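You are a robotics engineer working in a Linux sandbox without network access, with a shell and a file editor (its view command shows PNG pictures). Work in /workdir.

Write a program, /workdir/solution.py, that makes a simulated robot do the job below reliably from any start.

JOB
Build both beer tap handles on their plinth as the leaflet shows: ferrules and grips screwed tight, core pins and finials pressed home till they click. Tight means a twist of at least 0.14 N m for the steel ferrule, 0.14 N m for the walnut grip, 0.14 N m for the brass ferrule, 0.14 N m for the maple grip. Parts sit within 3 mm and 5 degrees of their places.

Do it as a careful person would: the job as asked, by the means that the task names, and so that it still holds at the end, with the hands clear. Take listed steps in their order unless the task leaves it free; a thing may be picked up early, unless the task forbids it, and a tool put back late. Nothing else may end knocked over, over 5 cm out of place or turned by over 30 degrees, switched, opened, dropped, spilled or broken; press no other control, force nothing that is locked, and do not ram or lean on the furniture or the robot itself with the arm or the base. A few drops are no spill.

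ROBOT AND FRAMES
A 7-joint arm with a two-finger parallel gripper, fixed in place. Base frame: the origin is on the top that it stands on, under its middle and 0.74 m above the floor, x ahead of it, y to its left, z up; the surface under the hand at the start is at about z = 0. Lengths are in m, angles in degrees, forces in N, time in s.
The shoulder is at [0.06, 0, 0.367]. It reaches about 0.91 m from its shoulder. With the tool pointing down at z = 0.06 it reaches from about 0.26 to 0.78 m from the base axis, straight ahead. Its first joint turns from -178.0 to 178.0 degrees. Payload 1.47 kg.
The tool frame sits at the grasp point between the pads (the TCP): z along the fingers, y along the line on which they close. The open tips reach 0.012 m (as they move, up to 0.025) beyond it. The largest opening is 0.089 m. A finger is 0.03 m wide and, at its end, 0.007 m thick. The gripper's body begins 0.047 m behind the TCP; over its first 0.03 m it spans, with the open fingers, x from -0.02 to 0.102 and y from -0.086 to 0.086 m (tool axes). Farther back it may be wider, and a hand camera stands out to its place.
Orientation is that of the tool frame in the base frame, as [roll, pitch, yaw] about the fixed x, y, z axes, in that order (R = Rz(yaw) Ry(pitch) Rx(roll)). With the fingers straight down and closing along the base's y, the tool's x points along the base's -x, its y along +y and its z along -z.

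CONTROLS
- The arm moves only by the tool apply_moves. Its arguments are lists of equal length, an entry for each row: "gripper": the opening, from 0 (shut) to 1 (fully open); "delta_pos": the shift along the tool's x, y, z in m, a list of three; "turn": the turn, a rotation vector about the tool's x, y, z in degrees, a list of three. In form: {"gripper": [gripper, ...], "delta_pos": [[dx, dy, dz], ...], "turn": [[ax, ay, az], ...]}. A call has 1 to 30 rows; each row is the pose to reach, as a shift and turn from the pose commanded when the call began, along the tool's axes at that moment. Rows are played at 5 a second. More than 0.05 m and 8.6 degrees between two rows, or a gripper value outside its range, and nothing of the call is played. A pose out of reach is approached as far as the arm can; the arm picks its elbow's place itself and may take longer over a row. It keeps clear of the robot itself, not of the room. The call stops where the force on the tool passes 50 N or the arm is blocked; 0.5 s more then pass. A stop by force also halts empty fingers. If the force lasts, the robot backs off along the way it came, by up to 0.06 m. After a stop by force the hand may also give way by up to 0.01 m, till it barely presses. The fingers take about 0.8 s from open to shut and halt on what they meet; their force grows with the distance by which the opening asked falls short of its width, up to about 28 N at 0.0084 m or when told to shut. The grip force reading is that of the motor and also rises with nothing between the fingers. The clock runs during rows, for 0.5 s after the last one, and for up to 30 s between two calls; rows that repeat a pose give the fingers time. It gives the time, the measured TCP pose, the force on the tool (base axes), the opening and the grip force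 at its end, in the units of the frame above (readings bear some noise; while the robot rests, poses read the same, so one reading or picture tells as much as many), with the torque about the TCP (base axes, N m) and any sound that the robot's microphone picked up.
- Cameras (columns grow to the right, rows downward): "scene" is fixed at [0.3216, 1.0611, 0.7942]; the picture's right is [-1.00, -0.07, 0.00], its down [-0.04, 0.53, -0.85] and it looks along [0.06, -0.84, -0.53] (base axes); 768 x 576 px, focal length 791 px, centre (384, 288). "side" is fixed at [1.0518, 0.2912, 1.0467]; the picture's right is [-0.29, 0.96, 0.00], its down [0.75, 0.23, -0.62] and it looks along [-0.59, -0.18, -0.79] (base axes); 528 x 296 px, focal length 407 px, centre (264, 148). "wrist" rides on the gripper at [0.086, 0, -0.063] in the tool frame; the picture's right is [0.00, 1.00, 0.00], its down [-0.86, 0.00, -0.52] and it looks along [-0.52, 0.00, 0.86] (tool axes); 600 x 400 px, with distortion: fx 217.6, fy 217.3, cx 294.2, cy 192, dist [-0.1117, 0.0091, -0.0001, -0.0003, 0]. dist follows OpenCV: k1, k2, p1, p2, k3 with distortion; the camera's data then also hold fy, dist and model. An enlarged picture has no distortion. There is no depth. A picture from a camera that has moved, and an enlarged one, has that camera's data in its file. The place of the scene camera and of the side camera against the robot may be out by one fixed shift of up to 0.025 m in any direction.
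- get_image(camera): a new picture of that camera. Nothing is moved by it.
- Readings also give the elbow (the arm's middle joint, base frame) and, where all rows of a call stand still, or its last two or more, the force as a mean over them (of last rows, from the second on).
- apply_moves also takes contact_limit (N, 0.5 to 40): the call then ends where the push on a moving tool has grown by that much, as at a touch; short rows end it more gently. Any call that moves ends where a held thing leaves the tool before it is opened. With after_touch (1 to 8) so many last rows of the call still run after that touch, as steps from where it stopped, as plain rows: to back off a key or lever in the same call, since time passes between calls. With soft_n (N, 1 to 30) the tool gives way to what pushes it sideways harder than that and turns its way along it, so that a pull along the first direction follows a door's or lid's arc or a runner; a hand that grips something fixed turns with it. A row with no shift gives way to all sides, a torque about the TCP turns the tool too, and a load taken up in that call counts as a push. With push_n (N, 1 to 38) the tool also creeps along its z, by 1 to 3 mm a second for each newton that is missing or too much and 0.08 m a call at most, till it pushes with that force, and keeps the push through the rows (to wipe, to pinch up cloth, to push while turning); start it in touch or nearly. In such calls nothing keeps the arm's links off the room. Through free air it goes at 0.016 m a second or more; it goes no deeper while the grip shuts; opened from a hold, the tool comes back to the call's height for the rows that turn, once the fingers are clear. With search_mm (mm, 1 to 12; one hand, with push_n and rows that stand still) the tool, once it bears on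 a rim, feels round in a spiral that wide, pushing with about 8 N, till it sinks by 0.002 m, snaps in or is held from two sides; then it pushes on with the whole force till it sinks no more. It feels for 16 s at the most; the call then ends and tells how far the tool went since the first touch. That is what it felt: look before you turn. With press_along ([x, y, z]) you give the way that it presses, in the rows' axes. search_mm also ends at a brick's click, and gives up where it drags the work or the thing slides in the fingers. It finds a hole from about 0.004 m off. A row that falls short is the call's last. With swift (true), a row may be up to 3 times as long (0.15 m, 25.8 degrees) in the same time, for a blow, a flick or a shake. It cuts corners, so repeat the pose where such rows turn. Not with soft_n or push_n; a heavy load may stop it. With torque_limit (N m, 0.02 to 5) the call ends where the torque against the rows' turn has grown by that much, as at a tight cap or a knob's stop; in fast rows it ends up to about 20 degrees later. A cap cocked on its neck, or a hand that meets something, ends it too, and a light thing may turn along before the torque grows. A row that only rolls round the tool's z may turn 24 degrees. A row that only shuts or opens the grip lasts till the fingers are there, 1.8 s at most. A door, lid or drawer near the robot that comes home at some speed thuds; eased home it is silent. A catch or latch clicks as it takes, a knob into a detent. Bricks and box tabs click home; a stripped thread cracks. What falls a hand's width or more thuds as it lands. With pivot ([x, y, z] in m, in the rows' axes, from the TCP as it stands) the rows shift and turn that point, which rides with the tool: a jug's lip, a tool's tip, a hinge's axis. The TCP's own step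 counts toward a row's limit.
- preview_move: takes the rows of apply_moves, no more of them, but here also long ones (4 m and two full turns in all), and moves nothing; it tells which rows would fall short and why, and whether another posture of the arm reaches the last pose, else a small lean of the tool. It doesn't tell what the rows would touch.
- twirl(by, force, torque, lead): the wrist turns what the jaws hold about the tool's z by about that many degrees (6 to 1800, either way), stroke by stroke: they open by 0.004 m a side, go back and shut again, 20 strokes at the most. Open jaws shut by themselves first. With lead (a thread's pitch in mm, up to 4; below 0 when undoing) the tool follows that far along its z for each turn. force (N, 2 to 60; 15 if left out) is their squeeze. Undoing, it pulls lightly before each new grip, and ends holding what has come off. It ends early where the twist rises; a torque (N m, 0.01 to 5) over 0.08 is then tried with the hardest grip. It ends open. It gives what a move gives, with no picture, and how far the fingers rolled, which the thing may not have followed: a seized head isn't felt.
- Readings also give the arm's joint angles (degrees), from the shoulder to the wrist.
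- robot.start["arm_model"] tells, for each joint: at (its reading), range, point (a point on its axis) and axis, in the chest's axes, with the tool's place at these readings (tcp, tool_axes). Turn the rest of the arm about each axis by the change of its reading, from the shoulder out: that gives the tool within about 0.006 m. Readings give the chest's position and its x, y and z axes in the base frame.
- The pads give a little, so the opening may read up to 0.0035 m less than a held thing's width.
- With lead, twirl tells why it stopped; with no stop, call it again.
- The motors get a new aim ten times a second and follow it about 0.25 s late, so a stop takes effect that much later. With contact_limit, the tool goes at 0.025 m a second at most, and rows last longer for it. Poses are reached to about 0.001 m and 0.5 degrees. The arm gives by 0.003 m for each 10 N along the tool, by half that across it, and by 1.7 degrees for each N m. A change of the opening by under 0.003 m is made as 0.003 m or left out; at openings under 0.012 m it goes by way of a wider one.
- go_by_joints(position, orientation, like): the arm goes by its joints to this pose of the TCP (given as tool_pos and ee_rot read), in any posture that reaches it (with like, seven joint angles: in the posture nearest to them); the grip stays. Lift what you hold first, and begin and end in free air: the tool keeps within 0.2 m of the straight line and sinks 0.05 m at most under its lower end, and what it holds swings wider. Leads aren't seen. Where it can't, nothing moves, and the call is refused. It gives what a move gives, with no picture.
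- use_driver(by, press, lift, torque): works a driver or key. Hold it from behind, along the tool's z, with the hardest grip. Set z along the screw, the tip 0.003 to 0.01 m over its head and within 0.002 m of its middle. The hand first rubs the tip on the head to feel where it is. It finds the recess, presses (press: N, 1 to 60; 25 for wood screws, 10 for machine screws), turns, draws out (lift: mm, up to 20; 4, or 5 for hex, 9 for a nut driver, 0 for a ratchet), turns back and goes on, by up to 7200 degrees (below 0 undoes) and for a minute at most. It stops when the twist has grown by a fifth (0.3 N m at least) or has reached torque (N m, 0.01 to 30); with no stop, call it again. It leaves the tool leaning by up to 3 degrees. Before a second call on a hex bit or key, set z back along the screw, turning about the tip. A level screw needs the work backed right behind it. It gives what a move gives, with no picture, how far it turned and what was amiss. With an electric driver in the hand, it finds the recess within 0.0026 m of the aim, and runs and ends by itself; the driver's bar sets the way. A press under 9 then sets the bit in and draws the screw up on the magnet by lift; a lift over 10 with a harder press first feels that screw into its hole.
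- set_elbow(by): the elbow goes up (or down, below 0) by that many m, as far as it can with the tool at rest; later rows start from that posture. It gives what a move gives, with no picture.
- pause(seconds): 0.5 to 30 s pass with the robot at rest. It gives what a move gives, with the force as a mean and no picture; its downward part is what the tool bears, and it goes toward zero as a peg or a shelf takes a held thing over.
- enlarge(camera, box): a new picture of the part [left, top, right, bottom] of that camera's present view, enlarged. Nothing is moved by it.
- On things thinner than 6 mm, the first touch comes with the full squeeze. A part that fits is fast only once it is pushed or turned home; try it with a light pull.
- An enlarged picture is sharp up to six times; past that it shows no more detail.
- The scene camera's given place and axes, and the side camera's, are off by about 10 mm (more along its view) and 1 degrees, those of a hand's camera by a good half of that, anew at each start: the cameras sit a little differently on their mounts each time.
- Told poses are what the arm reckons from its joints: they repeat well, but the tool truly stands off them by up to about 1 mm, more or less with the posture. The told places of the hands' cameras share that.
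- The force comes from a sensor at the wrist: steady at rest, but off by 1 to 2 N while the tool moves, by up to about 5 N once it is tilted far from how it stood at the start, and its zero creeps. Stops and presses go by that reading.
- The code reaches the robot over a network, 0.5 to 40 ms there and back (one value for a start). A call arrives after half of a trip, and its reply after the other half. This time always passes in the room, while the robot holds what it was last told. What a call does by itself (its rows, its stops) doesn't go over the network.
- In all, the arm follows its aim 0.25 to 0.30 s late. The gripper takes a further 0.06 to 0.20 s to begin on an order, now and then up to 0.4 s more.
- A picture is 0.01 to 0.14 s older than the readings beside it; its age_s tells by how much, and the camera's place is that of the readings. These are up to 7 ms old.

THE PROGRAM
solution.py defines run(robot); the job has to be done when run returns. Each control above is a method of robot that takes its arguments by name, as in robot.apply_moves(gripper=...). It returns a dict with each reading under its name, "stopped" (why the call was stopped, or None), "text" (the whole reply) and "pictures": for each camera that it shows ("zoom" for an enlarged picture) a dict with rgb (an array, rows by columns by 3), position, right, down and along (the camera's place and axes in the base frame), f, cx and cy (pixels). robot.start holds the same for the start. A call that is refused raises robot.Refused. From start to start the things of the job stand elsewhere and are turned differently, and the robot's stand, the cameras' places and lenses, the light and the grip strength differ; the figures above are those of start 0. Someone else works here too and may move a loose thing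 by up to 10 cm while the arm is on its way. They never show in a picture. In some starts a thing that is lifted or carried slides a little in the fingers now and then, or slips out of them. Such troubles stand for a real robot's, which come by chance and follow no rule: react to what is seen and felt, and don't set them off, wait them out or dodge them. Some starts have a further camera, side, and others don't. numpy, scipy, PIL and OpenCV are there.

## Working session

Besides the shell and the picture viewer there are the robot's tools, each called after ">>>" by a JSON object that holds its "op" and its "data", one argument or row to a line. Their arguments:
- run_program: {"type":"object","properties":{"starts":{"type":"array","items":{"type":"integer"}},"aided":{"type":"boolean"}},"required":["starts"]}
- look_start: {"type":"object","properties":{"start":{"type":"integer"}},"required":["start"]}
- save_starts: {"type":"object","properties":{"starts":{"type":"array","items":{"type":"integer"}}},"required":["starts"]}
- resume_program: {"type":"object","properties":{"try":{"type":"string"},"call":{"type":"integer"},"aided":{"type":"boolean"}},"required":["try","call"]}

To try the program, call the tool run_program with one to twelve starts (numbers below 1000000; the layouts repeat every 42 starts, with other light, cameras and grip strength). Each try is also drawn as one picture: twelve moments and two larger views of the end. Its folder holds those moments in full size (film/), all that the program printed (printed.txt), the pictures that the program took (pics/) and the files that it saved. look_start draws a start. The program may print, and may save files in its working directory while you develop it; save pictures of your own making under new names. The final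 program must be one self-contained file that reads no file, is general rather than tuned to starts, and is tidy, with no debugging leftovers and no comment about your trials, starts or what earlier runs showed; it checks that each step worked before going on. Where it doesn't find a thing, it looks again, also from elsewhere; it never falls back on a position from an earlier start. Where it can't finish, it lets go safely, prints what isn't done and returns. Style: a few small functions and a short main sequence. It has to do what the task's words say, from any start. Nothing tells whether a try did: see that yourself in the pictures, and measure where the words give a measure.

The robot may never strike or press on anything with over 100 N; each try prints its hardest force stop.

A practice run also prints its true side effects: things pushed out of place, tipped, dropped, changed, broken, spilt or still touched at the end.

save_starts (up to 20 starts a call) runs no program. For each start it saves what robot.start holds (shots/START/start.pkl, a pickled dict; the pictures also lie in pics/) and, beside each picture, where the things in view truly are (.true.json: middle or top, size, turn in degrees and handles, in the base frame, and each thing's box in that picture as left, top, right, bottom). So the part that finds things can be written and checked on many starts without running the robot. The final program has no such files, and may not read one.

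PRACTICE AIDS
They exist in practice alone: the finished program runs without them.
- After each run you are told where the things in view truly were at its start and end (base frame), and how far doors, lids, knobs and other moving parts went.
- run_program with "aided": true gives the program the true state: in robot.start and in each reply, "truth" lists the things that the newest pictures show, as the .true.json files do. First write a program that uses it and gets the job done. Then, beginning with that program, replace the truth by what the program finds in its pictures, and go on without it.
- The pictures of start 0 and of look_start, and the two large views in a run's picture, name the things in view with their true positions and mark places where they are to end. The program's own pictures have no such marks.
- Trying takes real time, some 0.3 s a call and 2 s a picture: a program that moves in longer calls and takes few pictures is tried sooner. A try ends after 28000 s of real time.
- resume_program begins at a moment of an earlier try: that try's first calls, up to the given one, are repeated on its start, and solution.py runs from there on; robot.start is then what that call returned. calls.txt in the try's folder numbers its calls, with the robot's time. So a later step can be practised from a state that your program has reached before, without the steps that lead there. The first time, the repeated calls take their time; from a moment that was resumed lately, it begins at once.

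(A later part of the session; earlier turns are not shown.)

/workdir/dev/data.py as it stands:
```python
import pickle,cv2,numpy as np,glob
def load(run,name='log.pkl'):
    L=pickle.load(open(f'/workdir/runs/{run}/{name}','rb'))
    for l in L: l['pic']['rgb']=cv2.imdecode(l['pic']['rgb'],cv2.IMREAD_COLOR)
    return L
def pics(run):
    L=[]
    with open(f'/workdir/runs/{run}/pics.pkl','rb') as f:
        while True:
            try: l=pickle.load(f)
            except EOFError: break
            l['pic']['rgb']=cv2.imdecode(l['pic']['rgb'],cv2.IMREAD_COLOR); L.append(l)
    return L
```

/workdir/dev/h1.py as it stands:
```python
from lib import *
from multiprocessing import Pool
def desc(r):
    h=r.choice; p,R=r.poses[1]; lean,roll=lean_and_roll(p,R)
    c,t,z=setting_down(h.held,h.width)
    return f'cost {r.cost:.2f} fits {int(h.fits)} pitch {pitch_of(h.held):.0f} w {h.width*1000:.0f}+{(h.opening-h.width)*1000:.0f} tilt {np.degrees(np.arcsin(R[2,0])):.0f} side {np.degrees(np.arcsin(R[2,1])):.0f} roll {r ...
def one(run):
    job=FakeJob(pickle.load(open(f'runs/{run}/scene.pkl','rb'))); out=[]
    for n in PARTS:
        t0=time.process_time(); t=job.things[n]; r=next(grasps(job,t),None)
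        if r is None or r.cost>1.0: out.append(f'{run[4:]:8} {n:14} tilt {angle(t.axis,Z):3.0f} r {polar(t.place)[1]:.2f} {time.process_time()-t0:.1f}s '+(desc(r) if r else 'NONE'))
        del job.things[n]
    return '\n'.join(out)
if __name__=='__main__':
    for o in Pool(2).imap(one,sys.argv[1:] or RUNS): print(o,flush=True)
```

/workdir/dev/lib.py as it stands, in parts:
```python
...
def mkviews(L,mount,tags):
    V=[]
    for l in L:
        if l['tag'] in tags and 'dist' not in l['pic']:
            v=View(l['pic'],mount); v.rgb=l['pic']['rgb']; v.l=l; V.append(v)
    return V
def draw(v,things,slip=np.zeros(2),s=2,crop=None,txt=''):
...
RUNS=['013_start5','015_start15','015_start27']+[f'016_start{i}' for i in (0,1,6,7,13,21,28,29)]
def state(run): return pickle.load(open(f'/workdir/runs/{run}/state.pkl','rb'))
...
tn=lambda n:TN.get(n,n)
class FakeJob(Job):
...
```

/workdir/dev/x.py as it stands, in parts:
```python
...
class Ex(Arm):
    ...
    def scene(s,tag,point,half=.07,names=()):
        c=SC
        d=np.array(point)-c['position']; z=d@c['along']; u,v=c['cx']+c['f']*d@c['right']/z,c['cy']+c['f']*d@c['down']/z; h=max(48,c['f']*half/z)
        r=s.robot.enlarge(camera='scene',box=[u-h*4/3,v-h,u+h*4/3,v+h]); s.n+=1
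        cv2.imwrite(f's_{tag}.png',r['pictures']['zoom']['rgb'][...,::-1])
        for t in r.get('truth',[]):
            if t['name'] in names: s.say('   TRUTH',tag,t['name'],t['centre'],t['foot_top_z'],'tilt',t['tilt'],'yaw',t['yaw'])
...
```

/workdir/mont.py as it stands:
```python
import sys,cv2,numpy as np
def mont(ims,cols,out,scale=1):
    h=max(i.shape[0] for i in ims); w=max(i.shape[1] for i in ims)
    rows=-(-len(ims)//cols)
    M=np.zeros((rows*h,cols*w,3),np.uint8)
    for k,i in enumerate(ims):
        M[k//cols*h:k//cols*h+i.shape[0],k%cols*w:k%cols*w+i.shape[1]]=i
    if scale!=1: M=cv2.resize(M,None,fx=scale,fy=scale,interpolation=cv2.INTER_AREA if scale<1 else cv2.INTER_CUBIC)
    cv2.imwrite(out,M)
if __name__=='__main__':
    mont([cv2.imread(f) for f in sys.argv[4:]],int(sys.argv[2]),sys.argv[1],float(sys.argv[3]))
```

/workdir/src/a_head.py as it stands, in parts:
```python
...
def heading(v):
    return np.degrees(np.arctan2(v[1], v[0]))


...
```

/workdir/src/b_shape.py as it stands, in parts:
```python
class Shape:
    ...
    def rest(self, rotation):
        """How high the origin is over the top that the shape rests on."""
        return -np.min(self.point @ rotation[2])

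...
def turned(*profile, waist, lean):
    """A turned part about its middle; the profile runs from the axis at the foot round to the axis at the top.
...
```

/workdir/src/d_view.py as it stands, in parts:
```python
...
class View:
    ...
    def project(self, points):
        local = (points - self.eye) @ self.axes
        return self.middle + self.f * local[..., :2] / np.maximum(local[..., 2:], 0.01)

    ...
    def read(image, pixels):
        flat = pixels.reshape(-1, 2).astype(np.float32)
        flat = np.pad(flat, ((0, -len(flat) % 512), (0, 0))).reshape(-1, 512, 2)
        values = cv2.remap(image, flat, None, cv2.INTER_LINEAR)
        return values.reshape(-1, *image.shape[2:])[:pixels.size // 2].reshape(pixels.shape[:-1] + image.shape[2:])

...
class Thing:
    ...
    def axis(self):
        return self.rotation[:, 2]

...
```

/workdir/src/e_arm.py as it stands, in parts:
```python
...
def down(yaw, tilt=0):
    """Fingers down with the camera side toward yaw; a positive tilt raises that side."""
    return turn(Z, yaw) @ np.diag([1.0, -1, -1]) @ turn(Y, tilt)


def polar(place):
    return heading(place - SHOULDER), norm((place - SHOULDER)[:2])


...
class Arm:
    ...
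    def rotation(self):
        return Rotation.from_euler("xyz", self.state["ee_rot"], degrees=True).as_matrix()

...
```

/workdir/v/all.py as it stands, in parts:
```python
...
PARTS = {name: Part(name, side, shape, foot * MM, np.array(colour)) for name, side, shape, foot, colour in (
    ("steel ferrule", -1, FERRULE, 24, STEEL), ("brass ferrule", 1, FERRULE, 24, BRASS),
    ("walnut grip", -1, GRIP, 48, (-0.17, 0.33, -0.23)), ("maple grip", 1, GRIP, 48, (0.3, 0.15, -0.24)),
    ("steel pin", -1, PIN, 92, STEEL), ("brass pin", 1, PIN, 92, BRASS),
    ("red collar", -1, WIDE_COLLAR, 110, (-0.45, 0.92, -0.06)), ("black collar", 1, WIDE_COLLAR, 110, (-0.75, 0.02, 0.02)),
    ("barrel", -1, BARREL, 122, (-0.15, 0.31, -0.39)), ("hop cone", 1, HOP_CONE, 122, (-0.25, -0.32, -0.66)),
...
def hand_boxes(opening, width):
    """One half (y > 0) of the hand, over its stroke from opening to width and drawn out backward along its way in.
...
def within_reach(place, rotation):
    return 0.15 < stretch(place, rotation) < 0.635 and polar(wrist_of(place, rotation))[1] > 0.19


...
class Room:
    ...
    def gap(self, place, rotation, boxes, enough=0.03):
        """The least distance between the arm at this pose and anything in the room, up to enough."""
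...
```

```bash
cd /workdir && python3 - <<'E'
def sub(f,a,b):
    s=open(f).read(); assert a in s,(f,a); open(f,'w').write(s.replace(a,b))
open('src/b_shape.py','a').write('''

def bored(*wall, **handling):
    foot, top = wall[0][1], wall[-1][1]
    return turned((5.7, foot + 3), (5.7, foot), *wall, (5.7, top), (5.7, top - 3), **handling)
''')
sub('src/b_shape.py','''        return -np.min(self.point @ rotation[2])''','''        return -np.min(rotation[..., 2, :] @ self.point.T, axis=-1)''')
E
export OMP_NUM_THREADS=1 OPENBLAS_NUM_THREADS=1; time python3 dev/h1.py
```

```text
start5   steel ferrule  tilt  90 r 0.37 1.1s cost 2.87 fits 0 pitch 75 w 26+16 tilt -15 side 0 roll 80 place [ 0.  0. 18.] down: c 0.65 t 65.0 z 27
start5   brass ferrule  tilt  90 r 0.11 5.1s cost 7.33 fits 0 pitch 150 w 26+16 tilt 60 side 0 roll -119 place [-6.  0. 23.] down: c 4.36 t 60.0 z 29
start5   walnut grip    tilt  85 r 0.60 0.4s cost 2.19 fits 0 pitch 60 w 34+16 tilt -25 side 0 roll 103 place [-16.   0.  28.] down: c 0.36 t 60.0 z 59
start5   maple grip     tilt  85 r 0.33 0.5s cost 2.15 fits 0 pitch 68 w 34+16 tilt -17 side 0 roll -84 place [-18.   0.  23.] down: c 0.60 t 65.0 z 57
start5   red collar     tilt   0 r 0.56 3.5s cost 1.29 fits 1 pitch -7 w 36+16 tilt -7 side 0 roll 72 place [ 1.  0. 22.]
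start5   hop cone       tilt   7 r 0.21 3.8s cost 1.41 fits 1 pitch -15 w 41+16 tilt -22 side -1 roll -63 place [ 3.  0. 13.]
start5   white collar   tilt   0 r 0.20 4.3s cost 1.27 fits 1 pitch -7 w 32+16 tilt -7 side 0 roll -15 place [ 1.  0. 26.]
start5   blue collar    tilt   0 r 0.31 3.6s cost 1.01 fits 1 pitch 0 w 32+16 tilt 0 side 0 roll -3 place [ 0.  0. 26.]
start5   brass finial   tilt   0 r 0.12 2.7s cost 2.90 fits 0 pitch -22 w 28+16 tilt -22 side 0 roll -31 place [ 6.  0. 16.] down: c 0.05 t -22.5 z 33
start15  steel ferrule  tilt  89 r 0.45 9.3s cost 7.27 fits 0 pitch 82 w 26+8 tilt -6 side 24 roll 116 place [ 8.  0. 21.] down: c 2.28 t 62.5 z 27
start15  brass ferrule  tilt  90 r 0.38 3.4s cost 5.54 fits 0 pitch -90 w 26+16 tilt -0 side -0 roll -41 place [-4.  0. 19.] down: c 4.00 t 0.0 z 32
start15  walnut grip    tilt  85 r 0.15 0.6s cost 2.16 fits 0 pitch 68 w 34+16 tilt -17 side 0 roll -27 place [-18.   0.  26.] down: c 0.60 t 65.0 z 58
start15  maple grip     tilt  85 r 0.23 0.6s cost 2.24 fits 0 pitch 53 w 34+16 tilt -33 side 0 roll 53 place [-7.  0. 23.] down: c 0.28 t 52.5 z 51
start15  black collar   tilt   0 r 0.15 1.7s cost 1.66 fits 1 pitch -15 w 36+16 tilt -15 side 0 roll -3 place [ 1.  0. 25.]
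start15  brass finial   tilt  89 r 0.40 1.7s cost 5.91 fits 0 pitch 112 w 28+16 tilt 23 side 0 roll 2 place [ 2.  0. 21.] down: c 4.05 t 22.5 z 33
start27  steel ferrule  tilt  89 r 0.36 2.1s cost 5.84 fits 0 pitch 82 w 26+8 tilt -6 side 24 roll -176 place [ 4.  0. 21.] down: c 1.12 t 65.0 z 26
start27  brass ferrule  tilt  88 r 0.79 0.8s cost 5.87 fits 0 pitch 82 w 26+8 tilt -5 side -24 roll -113 place [ 4.  0. 21.] down: c 1.12 t 65.0 z 26
start27  walnut grip    tilt  85 r 0.27 0.6s cost 3.25 fits 0 pitch 60 w 34+16 tilt -24 side -12 roll 138 place [-8.  0. 28.] down: c 0.36 t 60.0 z 52
start27  maple grip     tilt 106 r 0.59 9.7s cost 7.41 fits 0 pitch 112 w 34+8 tilt 6 side 12 roll 132 place [-10.   0.  11.] down: c 4.05 t 22.5 z 31
start27  black collar   tilt   0 r 0.78 1.7s cost 2.34 fits 1 pitch 22 w 36+16 tilt 22 side 0 roll 6 place [-10.   0.  25.]
start27  white collar   tilt   0 r 0.23 2.7s cost 1.06 fits 1 pitch 0 w 32+16 tilt 0 side 0 roll -22 place [ 0.  0. 26.]
start0   steel ferrule  tilt  89 r 0.34 10.4s cost 8.02 fits 0 pitch 180 w 37+8 tilt -6 side -1 roll -169 place [-8.  0. 18.] down: c 4.00 t 0.0 z 31
start0   brass ferrule  tilt  90 r 0.34 0.9s cost 3.18 fits 0 pitch 82 w 26+16 tilt -7 side 0 roll 35 place [-4.  0. 18.] down: c 1.12 t 65.0 z 32
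start0   walnut grip    tilt  85 r 0.20 0.1s cost 2.00 fits 0 pitch 60 w 34+16 tilt -25 side 0 roll 46 place [-16.   0.  28.] down: c 0.36 t 60.0 z 59
start0   maple grip     tilt  84 r 0.27 0.6s cost 2.60 fits 0 pitch -22 w 34+8 tilt 61 side -0 roll -74 place [-1.  0. 33.] down: c 0.05 t -22.5 z 61
start0   black collar   tilt   0 r 0.35 2.3s cost 1.04 fits 1 pitch 0 w 36+16 tilt 0 side 0 roll -43 place [ 0.  0. 25.]
start0   white collar   tilt   0 r 0.46 1.9s cost 1.01 fits 1 pitch 0 w 32+16 tilt 0 side 0 roll -0 place [ 0.  0. 26.]
start0   blue collar    tilt   0 r 0.27 2.2s cost 1.03 fits 1 pitch 0 w 32+16 tilt 0 side 0 roll -3 place [ 0.  0. 23.]
start0   steel finial   tilt 179 r 0.60 1.0s cost 5.83 fits 0 pitch 165 w 29+16 tilt -14 side -0 roll 4 place [-4.  0. 18.] down: c 4.10 t 62.5 z 27
start1   steel ferrule  tilt 141 r 0.48 0.2s cost 5.86 fits 0 pitch -105 w 26+16 tilt 36 side -0 roll -76 place [-4.  0. 20.] down: c 4.02 t -15.0 z 31
start1   brass ferrule  tilt  90 r 0.33 0.4s cost 3.07 fits 0 pitch 75 w 26+16 tilt -15 side 0 roll 151 place [ 0.  0. 18.] down: c 0.65 t 65.0 z 27
start1   walnut grip    tilt  85 r 0.43 16.3s cost 8.39 fits 0 pitch 180 w 62+8 tilt -6 side -5 roll -157 place [-8.  0. 14.] down: c 4.00 t 0.0 z 31
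start1   maple grip     tilt  86 r 0.22 3.0s cost 4.78 fits 0 pitch 68 w 34+16 tilt -18 side -12 roll -65 place [-10.   0.  29.] down: c 0.60 t 65.0 z 52
start1   black collar   tilt  38 r 0.33 1.6s cost 2.27 fits 0 pitch 7 w 36+16 tilt 46 side -0 roll -100 place [-1.  0. 22.] down: c 0.01 t 5.0 z 29
start1   white collar   tilt   0 r 0.21 1.3s cost 1.02 fits 1 pitch -7 w 32+16 tilt -8 side 0 roll -28 place [ 1.  0. 23.]
start1   brass finial   tilt   0 r 0.26 3.1s cost 1.20 fits 1 pitch 0 w 28+16 tilt 0 side 0 roll -40 place [ 8.  0. 13.]
start6   steel ferrule  tilt  91 r 0.21 0.2s cost 2.68 fits 0 pitch 75 w 26+16 tilt -16 side 0 roll -65 place [ 0.  0. 18.] down: c 0.65 t 65.0 z 27
start6   brass ferrule  tilt  90 r 0.13 0.3s cost 2.75 fits 0 pitch 68 w 26+16 tilt -23 side 0 roll -32 place [ 4.  0. 20.] down: c 0.66 t 55.0 z 29
start6   walnut grip    tilt  85 r 0.48 2.6s cost 3.76 fits 0 pitch 53 w 34+8 tilt -32 side 12 roll -151 place [-7.  0. 30.] down: c 0.28 t 52.5 z 55
start6   maple grip     tilt  85 r 0.36 1.0s cost 3.04 fits 0 pitch 68 w 34+16 tilt -17 side -12 roll -79 place [-10.   0.  26.] down: c 0.60 t 65.0 z 51
start6   black collar   tilt   0 r 0.31 2.3s cost 1.03 fits 1 pitch 0 w 36+16 tilt 0 side 0 roll 12 place [ 0.  0. 25.]
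start6   white collar   tilt   0 r 0.20 1.8s cost 1.10 fits 1 pitch -7 w 32+16 tilt -7 side 0 roll 3 place [ 1.  0. 23.]
start6   steel finial   tilt 114 r 0.44 0.3s cost 4.85 fits 0 pitch -98 w 29+16 tilt 17 side -0 roll 45 place [ 0.  0. 19.] down: c 3.27 t -25.0 z 32
start6   brass finial   tilt   0 r 0.36 2.1s cost 1.13 fits 1 pitch 0 w 28+16 tilt 0 side 0 roll -28 place [ 0.  0. 16.]
start7   steel ferrule  tilt  89 r 0.29 0.4s cost 2.85 fits 0 pitch 82 w 26+16 tilt -7 side 0 roll -27 place [ 0.  0. 18.] down: c 1.12 t 65.0 z 29
start7   brass ferrule  tilt  90 r 0.34 0.4s cost 2.93 fits 0 pitch 75 w 26+16 tilt -15 side 0 roll -80 place [ 0.  0. 18.] down: c 0.65 t 65.0 z 27
start7   walnut grip    tilt  85 r 0.40 0.3s cost 2.33 fits 0 pitch 60 w 34+16 tilt -25 side -12 roll -80 place [-16.   0.  28.] down: c 0.36 t 60.0 z 59
start7   maple grip     tilt  86 r 0.31 0.7s cost 2.88 fits 0 pitch 68 w 34+16 tilt -18 side 0 roll -106 place [-26.   0.  26.] down: c 0.60 t 65.0 z 65
start7   white collar   tilt   0 r 0.49 1.8s cost 1.05 fits 1 pitch 0 w 32+16 tilt 0 side 0 roll 2 place [ 0.  0. 26.]
start7   blue collar    tilt   0 r 0.17 2.3s cost 1.73 fits 1 pitch -15 w 32+16 tilt -15 side 0 roll 5 place [ 1.  0. 25.]
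start7   steel finial   tilt 142 r 0.59 0.4s cost 5.34 fits 0 pitch -128 w 29+16 tilt 15 side -0 roll 11 place [ 0.  0. 19.] down: c 3.77 t -25.0 z 31
start7   brass finial   tilt  20 r 0.24 13.8s NONE
start13  steel ferrule  tilt  90 r 0.37 1.5s cost 3.85 fits 0 pitch 75 w 26+8 tilt -15 side 0 roll 30 place [ 0.  0. 21.] down: c 0.65 t 65.0 z 29
start13  brass ferrule  tilt  89 r 0.27 0.3s cost 3.52 fits 0 pitch 82 w 26+16 tilt -7 side 0 roll 159 place [ 0.  0. 18.] down: c 1.12 t 65.0 z 29
start13  walnut grip    tilt 104 r 0.51 1.4s cost 6.10 fits 0 pitch -98 w 34+16 tilt 6 side -0 roll 161 place [19.  0. 16.] down: c 4.01 t -7.5 z 35
start13  maple grip     tilt  85 r 0.35 5.9s cost 6.26 fits 0 pitch 180 w 62+16 tilt -6 side -5 roll 153 place [ 4.  0. 14.] down: c 4.00 t 0.0 z 31
start13  red collar     tilt  47 r 0.58 0.4s cost 1.86 fits 0 pitch 22 w 36+16 tilt -23 side -9 roll 46 place [-2.  0. 22.] down: c 0.08 t 15.0 z 30
start13  white collar   tilt   0 r 0.15 1.8s cost 1.85 fits 1 pitch -15 w 32+16 tilt -15 side 0 roll -5 place [ 5.  0. 25.]
start13  blue collar    tilt  37 r 0.32 2.1s cost 2.42 fits 0 pitch 45 w 32+16 tilt 8 side 0 roll -69 place [-11.   0.  18.] down: c 0.32 t 30.0 z 31
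start13  brass finial   tilt   0 r 0.40 2.2s cost 1.04 fits 1 pitch 0 w 28+16 tilt 0 side 0 roll 43 place [ 0.  0. 16.]
start21  steel ferrule  tilt  90 r 0.35 0.3s cost 3.45 fits 0 pitch 68 w 26+16 tilt -22 side 0 roll 179 place [ 4.  0. 20.] down: c 0.66 t 55.0 z 29
start21  brass ferrule  tilt  90 r 0.53 0.2s cost 2.46 fits 0 pitch 75 w 26+16 tilt -15 side 0 roll 4 place [ 0.  0. 18.] down: c 0.65 t 65.0 z 27
start21  walnut grip    tilt  85 r 0.40 0.7s cost 2.79 fits 0 pitch 68 w 34+16 tilt -18 side 0 roll 90 place [-18.   0.  26.] down: c 0.60 t 65.0 z 58
start21  maple grip     tilt  85 r 0.50 0.7s cost 2.72 fits 0 pitch 68 w 34+16 tilt -17 side -12 roll -27 place [-14.   0.  26.] down: c 0.60 t 65.0 z 55
start21  barrel         tilt  86 r 0.14 0.2s cost 1.81 fits 0 pitch -120 w 40+16 tilt -26 side -0 roll 40 place [ 0.  0. 15.] down: c 0.36 t 57.5 z 30
start21  blue collar    tilt  47 r 0.61 1.0s cost 2.32 fits 0 pitch 60 w 32+16 tilt 13 side 0 roll 76 place [-11.   0.  18.] down: c 0.44 t 45.0 z 30
start21  brass finial   tilt   0 r 0.73 3.5s cost 2.61 fits 1 pitch 15 w 28+16 tilt 15 side 0 roll 34 place [-6.  0. 16.]
start28  steel ferrule  tilt  90 r 0.37 2.7s cost 4.26 fits 0 pitch 82 w 26+16 tilt -7 side 12 roll 18 place [ 4.  0. 21.] down: c 1.12 t 65.0 z 26
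start28  brass ferrule  tilt  90 r 0.54 0.4s cost 2.69 fits 0 pitch -30 w 26+16 tilt 60 side -0 roll -21 place [-10.   0.  15.] down: c 0.27 t -20.0 z 31
start28  walnut grip    tilt  89 r 0.41 1.5s cost 5.46 fits 0 pitch -90 w 34+16 tilt -1 side -0 roll 80 place [19.  0. 15.] down: c 4.00 t 0.0 z 32
start28  maple grip     tilt  85 r 0.43 5.3s cost 6.69 fits 0 pitch 180 w 62+8 tilt 6 side -5 roll -132 place [-8.  0. 14.] down: c 4.00 t 0.0 z 31
start28  black collar   tilt  47 r 0.33 1.1s cost 2.27 fits 0 pitch -15 w 36+16 tilt 32 side -0 roll -61 place [ 1.  0. 25.] down: c 0.02 t -12.5 z 31
start28  steel finial   tilt   0 r 0.15 0.2s cost 1.03 fits 1 pitch -15 w 29+16 tilt -15 side 0 roll 4 place [ 0.  0. 19.]
start28  brass finial   tilt   0 r 0.32 3.3s cost 1.33 fits 1 pitch 0 w 28+16 tilt 0 side 0 roll 4 place [ 0.  0. 16.]
start29  steel ferrule  tilt  89 r 0.55 0.6s cost 2.98 fits 0 pitch 68 w 26+16 tilt -22 side 0 roll 70 place [ 4.  0. 20.] down: c 0.66 t 55.0 z 29
start29  brass ferrule  tilt  78 r 0.39 8.9s cost 6.93 fits 0 pitch -90 w 26+16 tilt -12 side 12 roll 9 place [-8.  0. 22.] down: c 4.00 t 0.0 z 35
start29  walnut grip    tilt 111 r 0.62 0.1s cost 5.36 fits 0 pitch 105 w 34+16 tilt -6 side 0 roll 13 place [-18.   0.  10.] down: c 4.02 t 15.0 z 32
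start29  maple grip     tilt  85 r 0.39 0.2s cost 2.39 fits 0 pitch 68 w 34+16 tilt -17 side 0 roll 133 place [-18.   0.  23.] down: c 0.60 t 65.0 z 57
start29  black collar   tilt   0 r 0.32 4.9s cost 1.44 fits 1 pitch 0 w 36+8 tilt 0 side 0 roll 16 place [ 0.  0. 25.]
start29  barrel         tilt  94 r 0.49 0.2s cost 2.12 fits 0 pitch -120 w 40+16 tilt -26 side -0 roll 127 place [ 0.  0. 15.] down: c 0.36 t 57.5 z 30
start29  brass finial   tilt   0 r 0.33 1.6s cost 1.02 fits 1 pitch 0 w 28+16 tilt 0 side 0 roll 2 place [ 0.  0. 16.]
real	1m53.649s
user	3m33.605s
sys	0m6.612s
```

```bash
cd /workdir && cat > dev/h2.py <<'E'
from lib import *
ims=[]
for run,n in [('015_start15','steel ferrule'),('016_start0','steel ferrule'),('016_start1','walnut grip'),('016_start7','brass finial'),('015_start27','maple grip'),('013_start5','brass ferrule'),('016_start29','brass ferrule'),('016_start28','maple grip')]:
    S=state(run); L=pics(run); job=FakeJob(pickle.load(open(f'runs/{run}/scene.pkl','rb')))
    for v in mkviews(L,S['mount'],[n])[:2]:
        ims.append(draw(v,[job.things[n]]+[t for m,t in job.things.items() if m!=n and m not in('stand','leaflet')],s=1,crop=.06,txt=run[4:]+' '+n))
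mont(ims,4,'v/a.png',.9)
E
python3 dev/h2.py
```

```text
(no output)
```

View /workdir/v/a.png

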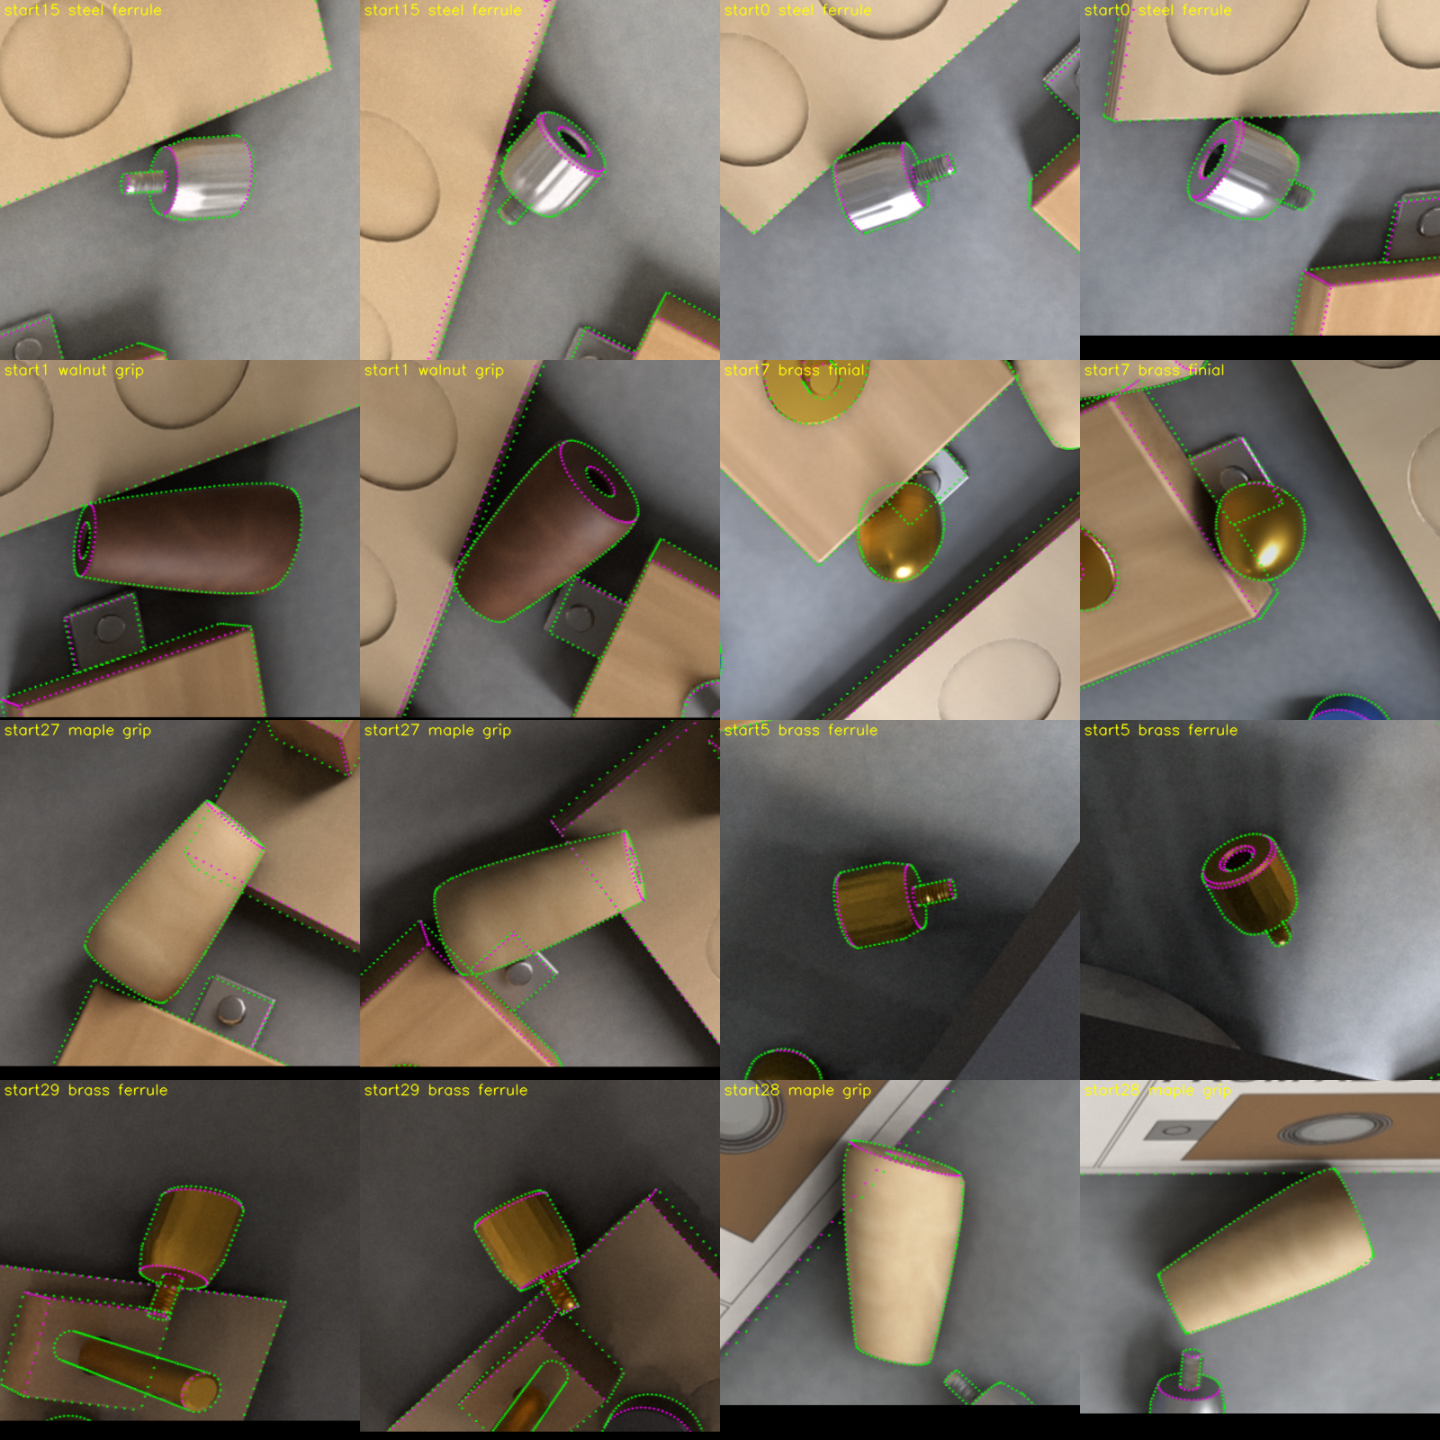

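```bash
cd /workdir && cat > dev/h3.py <<'E'
from lib import *
for run in RUNS:
    S=state(run); job=FakeJob(pickle.load(open(f'runs/{run}/scene.pkl','rb')))
    bias=np.median([job.things[n].place-S['truth'][tn(n)]['centre'] for n in PARTS if 'pin' not in n],0)
    o=f'{run:12} bias {np.round(bias*1000,1)}'
    for n,t in S['truth'].items():
        if 'rack' in n:
            r=job.things['steel rack' if 'barrel' in n else 'brass rack']
            o+=f" | {np.round(((r.place-bias-t['centre'])@r.rotation)[:2]*1000,1)} {(heading(r.rotation[:,0])-t['yaw']+45)%90-45:.1f} {t['size']}"
    print(o)
ims=[]
for run in('016_start29','015_start27'):
    S=state(run); L=pics(run); job=FakeJob(pickle.load(open(f'runs/{run}/scene.pkl','rb'))); r=job.things['brass rack']
    V=sorted(mkviews(L,S['mount'],['survey']),key=lambda v:norm(v.project(r.place)-v.middle))[:3]
    ims+=[cv2.resize(draw(v,[r],s=2,crop=.16),(520,520)) for v in V]
mont(ims,3,'v/a.png')
E
python3 dev/h3.py
```

```text
013_start5   bias [ 0.9  0.3 -0.3] | [-0.1 -0.1] -0.0 [0.14, 0.24, 0.04] | [-0.4 -0.1] 0.2 [0.14, 0.24, 0.04]
015_start15  bias [ 0.6 -0.2  0.1] | [-0.3 -0.2] 0.2 [0.14, 0.24, 0.04] | [-0.2 -0.2] 0.1 [0.14, 0.24, 0.04]
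015_start27  bias [-0.8 -2.2  0.2] | [-0.3 -0.7] 0.1 [0.14, 0.24, 0.04] | [-0.7 -0.1] -0.2 [0.14, 0.24, 0.04]
016_start0   bias [ 1.  -1.8 -0.5] | [-0.6  0.1] 0.3 [0.14, 0.24, 0.04] | [ 0.5 -0.8] -0.7 [0.14, 0.24, 0.04]
016_start1   bias [0.1 0.3 0.4] | [-0.2 -0.4] 0.0 [0.14, 0.24, 0.04] | [-0.6 -0.6] -0.0 [0.14, 0.24, 0.04]
016_start6   bias [-1.1  0.4 -0.1] | [-0.3 -0.1] 0.5 [0.14, 0.24, 0.04] | [-0.2 -0.2] 0.3 [0.14, 0.24, 0.04]
016_start7   bias [ 0.9  0.7 -0.2] | [-0.7  0.2] 0.1 [0.14, 0.24, 0.04] | [-0.  -0.3] -0.2 [0.14, 0.24, 0.04]
016_start13  bias [ 0.7 -0.  -0.4] | [0.6 0.2] -0.1 [0.14, 0.24, 0.04] | [-0.1 -0.4] 0.0 [0.14, 0.24, 0.04]
016_start21  bias [ 1.4  1.9 -0.1] | [0.6 0.7] 0.6 [0.14, 0.24, 0.04] | [-0.1  0.3] 0.0 [0.14, 0.24, 0.04]
016_start28  bias [-1.3  1.2 -0.1] | [-0.6  0.3] 0.3 [0.14, 0.24, 0.04] | [-0.1  0.2] 0.0 [0.14, 0.24, 0.04]
016_start29  bias [-1.1 -0.4 -0.2] | [-0.2 -0.2] 0.1 [0.14, 0.24, 0.04] | [-0.5  0.3] 0.2 [0.14, 0.24, 0.04]
```

View /workdir/v/a.png

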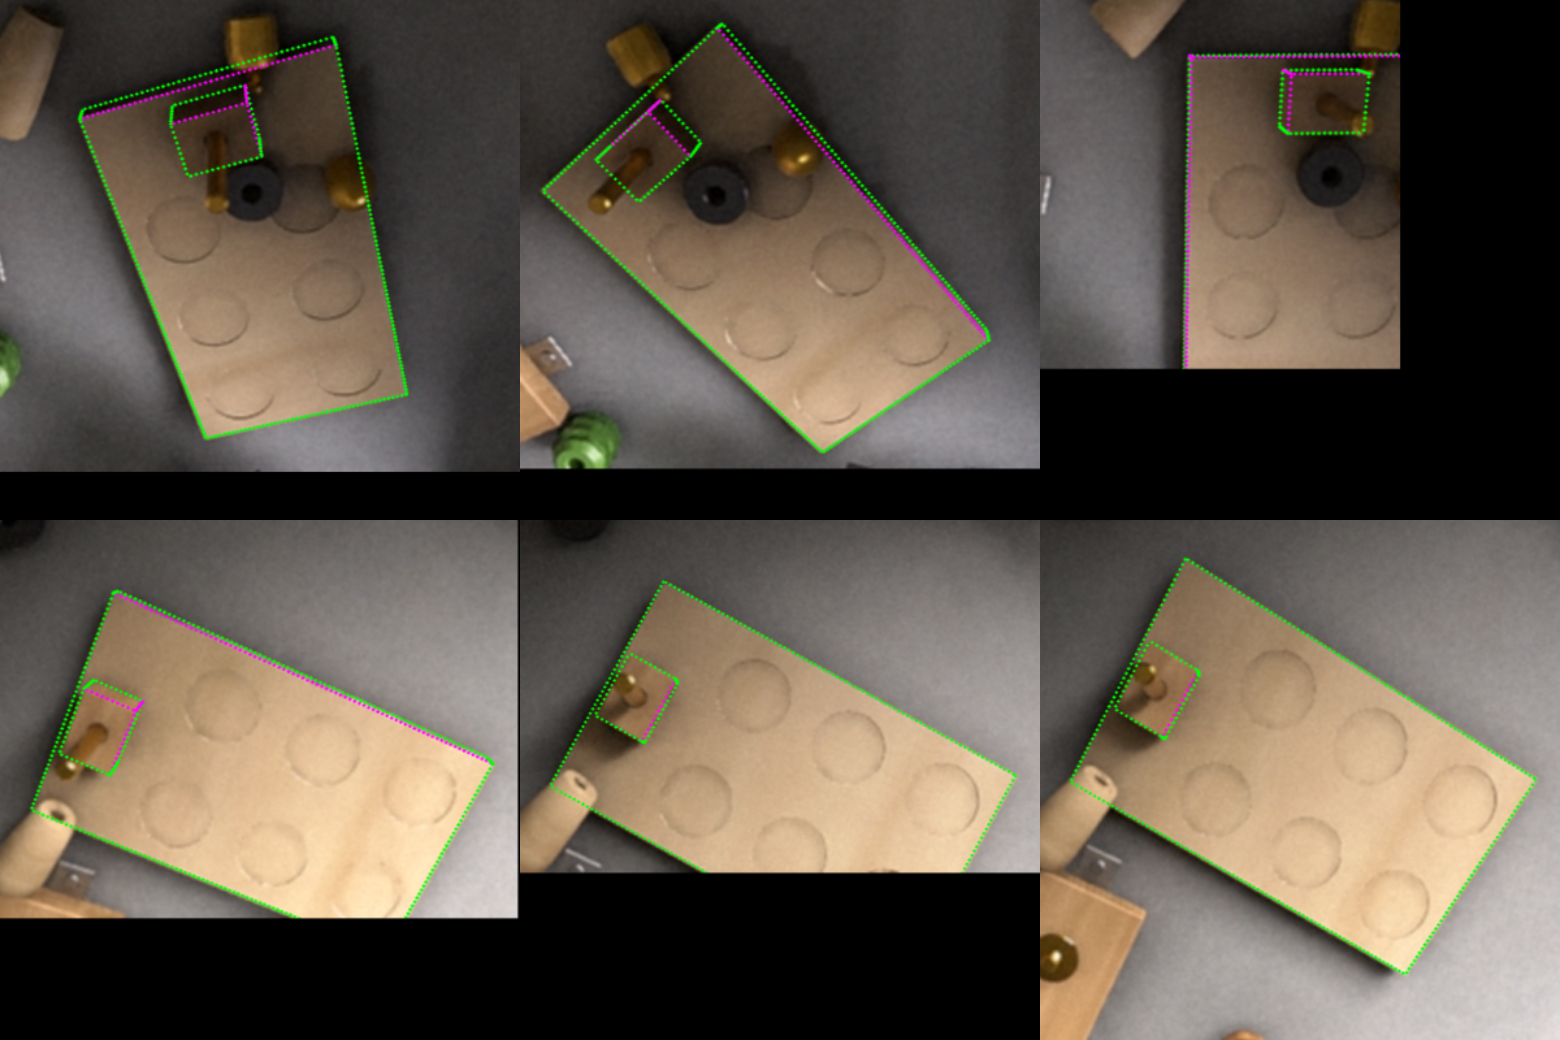

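```bash
cd /workdir && cat > dev/h4.py <<'E'
from lib import *
job=FakeJob(pickle.load(open(f'runs/016_start7/scene.pkl','rb'))); n='brass finial'; t=job.things[n]; P=job.things['plinth']
print((t.place-P.place)@P.rotation, t.axis@P.rotation, np.array(state('016_start7')['truth'][n]['centre'])-t.place, polar(P.place),heading(P.rotation[:,0]))
for m in PARTS:
    if m!=n: del job.things[m]
room=job.room(n)
for yaw in range(0,360,90):
  for tilt in(-15,0,15):
    R=down(heading(P.rotation[:,0])+yaw,tilt)
    for dx in(-.008,0,.008):
        p=t.place*[1,1,0]+.034*Z-dx*R[:,0]
        print(yaw,tilt,dx,round(room.gap(p,R,hand_boxes(.036,.028))*1000,1),within_reach(p,R),end=' | ')
    print()
E
python3 dev/h4.py
```

```text
[ 0.1142 -0.0162  0.0181] [ 0.0384 -0.3407  0.9394] [-0.0009 -0.0002  0.0009] (np.float64(36.08023633922224), np.float64(0.30628693150950487)) -90.22236586164678
0 -15 -0.008 1.5 True | 0 -15 0 0.0 True | 0 -15 0.008 0.0 True | 
0 0 -0.008 7.2 True | 0 0 0 0.0 True | 0 0 0.008 0.0 True | 
0 15 -0.008 6.5 True | 0 15 0 2.2 True | 0 15 0.008 0.0 True | 
90 -15 -0.008 0.0 True | 90 -15 0 0.0 True | 90 -15 0.008 0.0 True | 
90 0 -0.008 0.0 True | 90 0 0 0.0 True | 90 0 0.008 0.0 True | 
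90 15 -0.008 0.0 False | 90 15 0 0.0 False | 90 15 0.008 0.0 False | 
180 -15 -0.008 0.0 True | 180 -15 0 2.2 True | 180 -15 0.008 6.5 True | 
180 0 -0.008 0.0 True | 180 0 0 0.0 True | 180 0 0.008 7.2 True | 
180 15 -0.008 0.0 True | 180 15 0 0.0 True | 180 15 0.008 1.5 True | 
270 -15 -0.008 0.0 False | 270 -15 0 0.0 False | 270 -15 0.008 0.0 False | 
270 0 -0.008 0.0 True | 270 0 0 0.0 True | 270 0 0.008 0.0 True | 
270 15 -0.008 0.0 True | 270 15 0 0.0 True | 270 15 0.008 0.0 True | 
```

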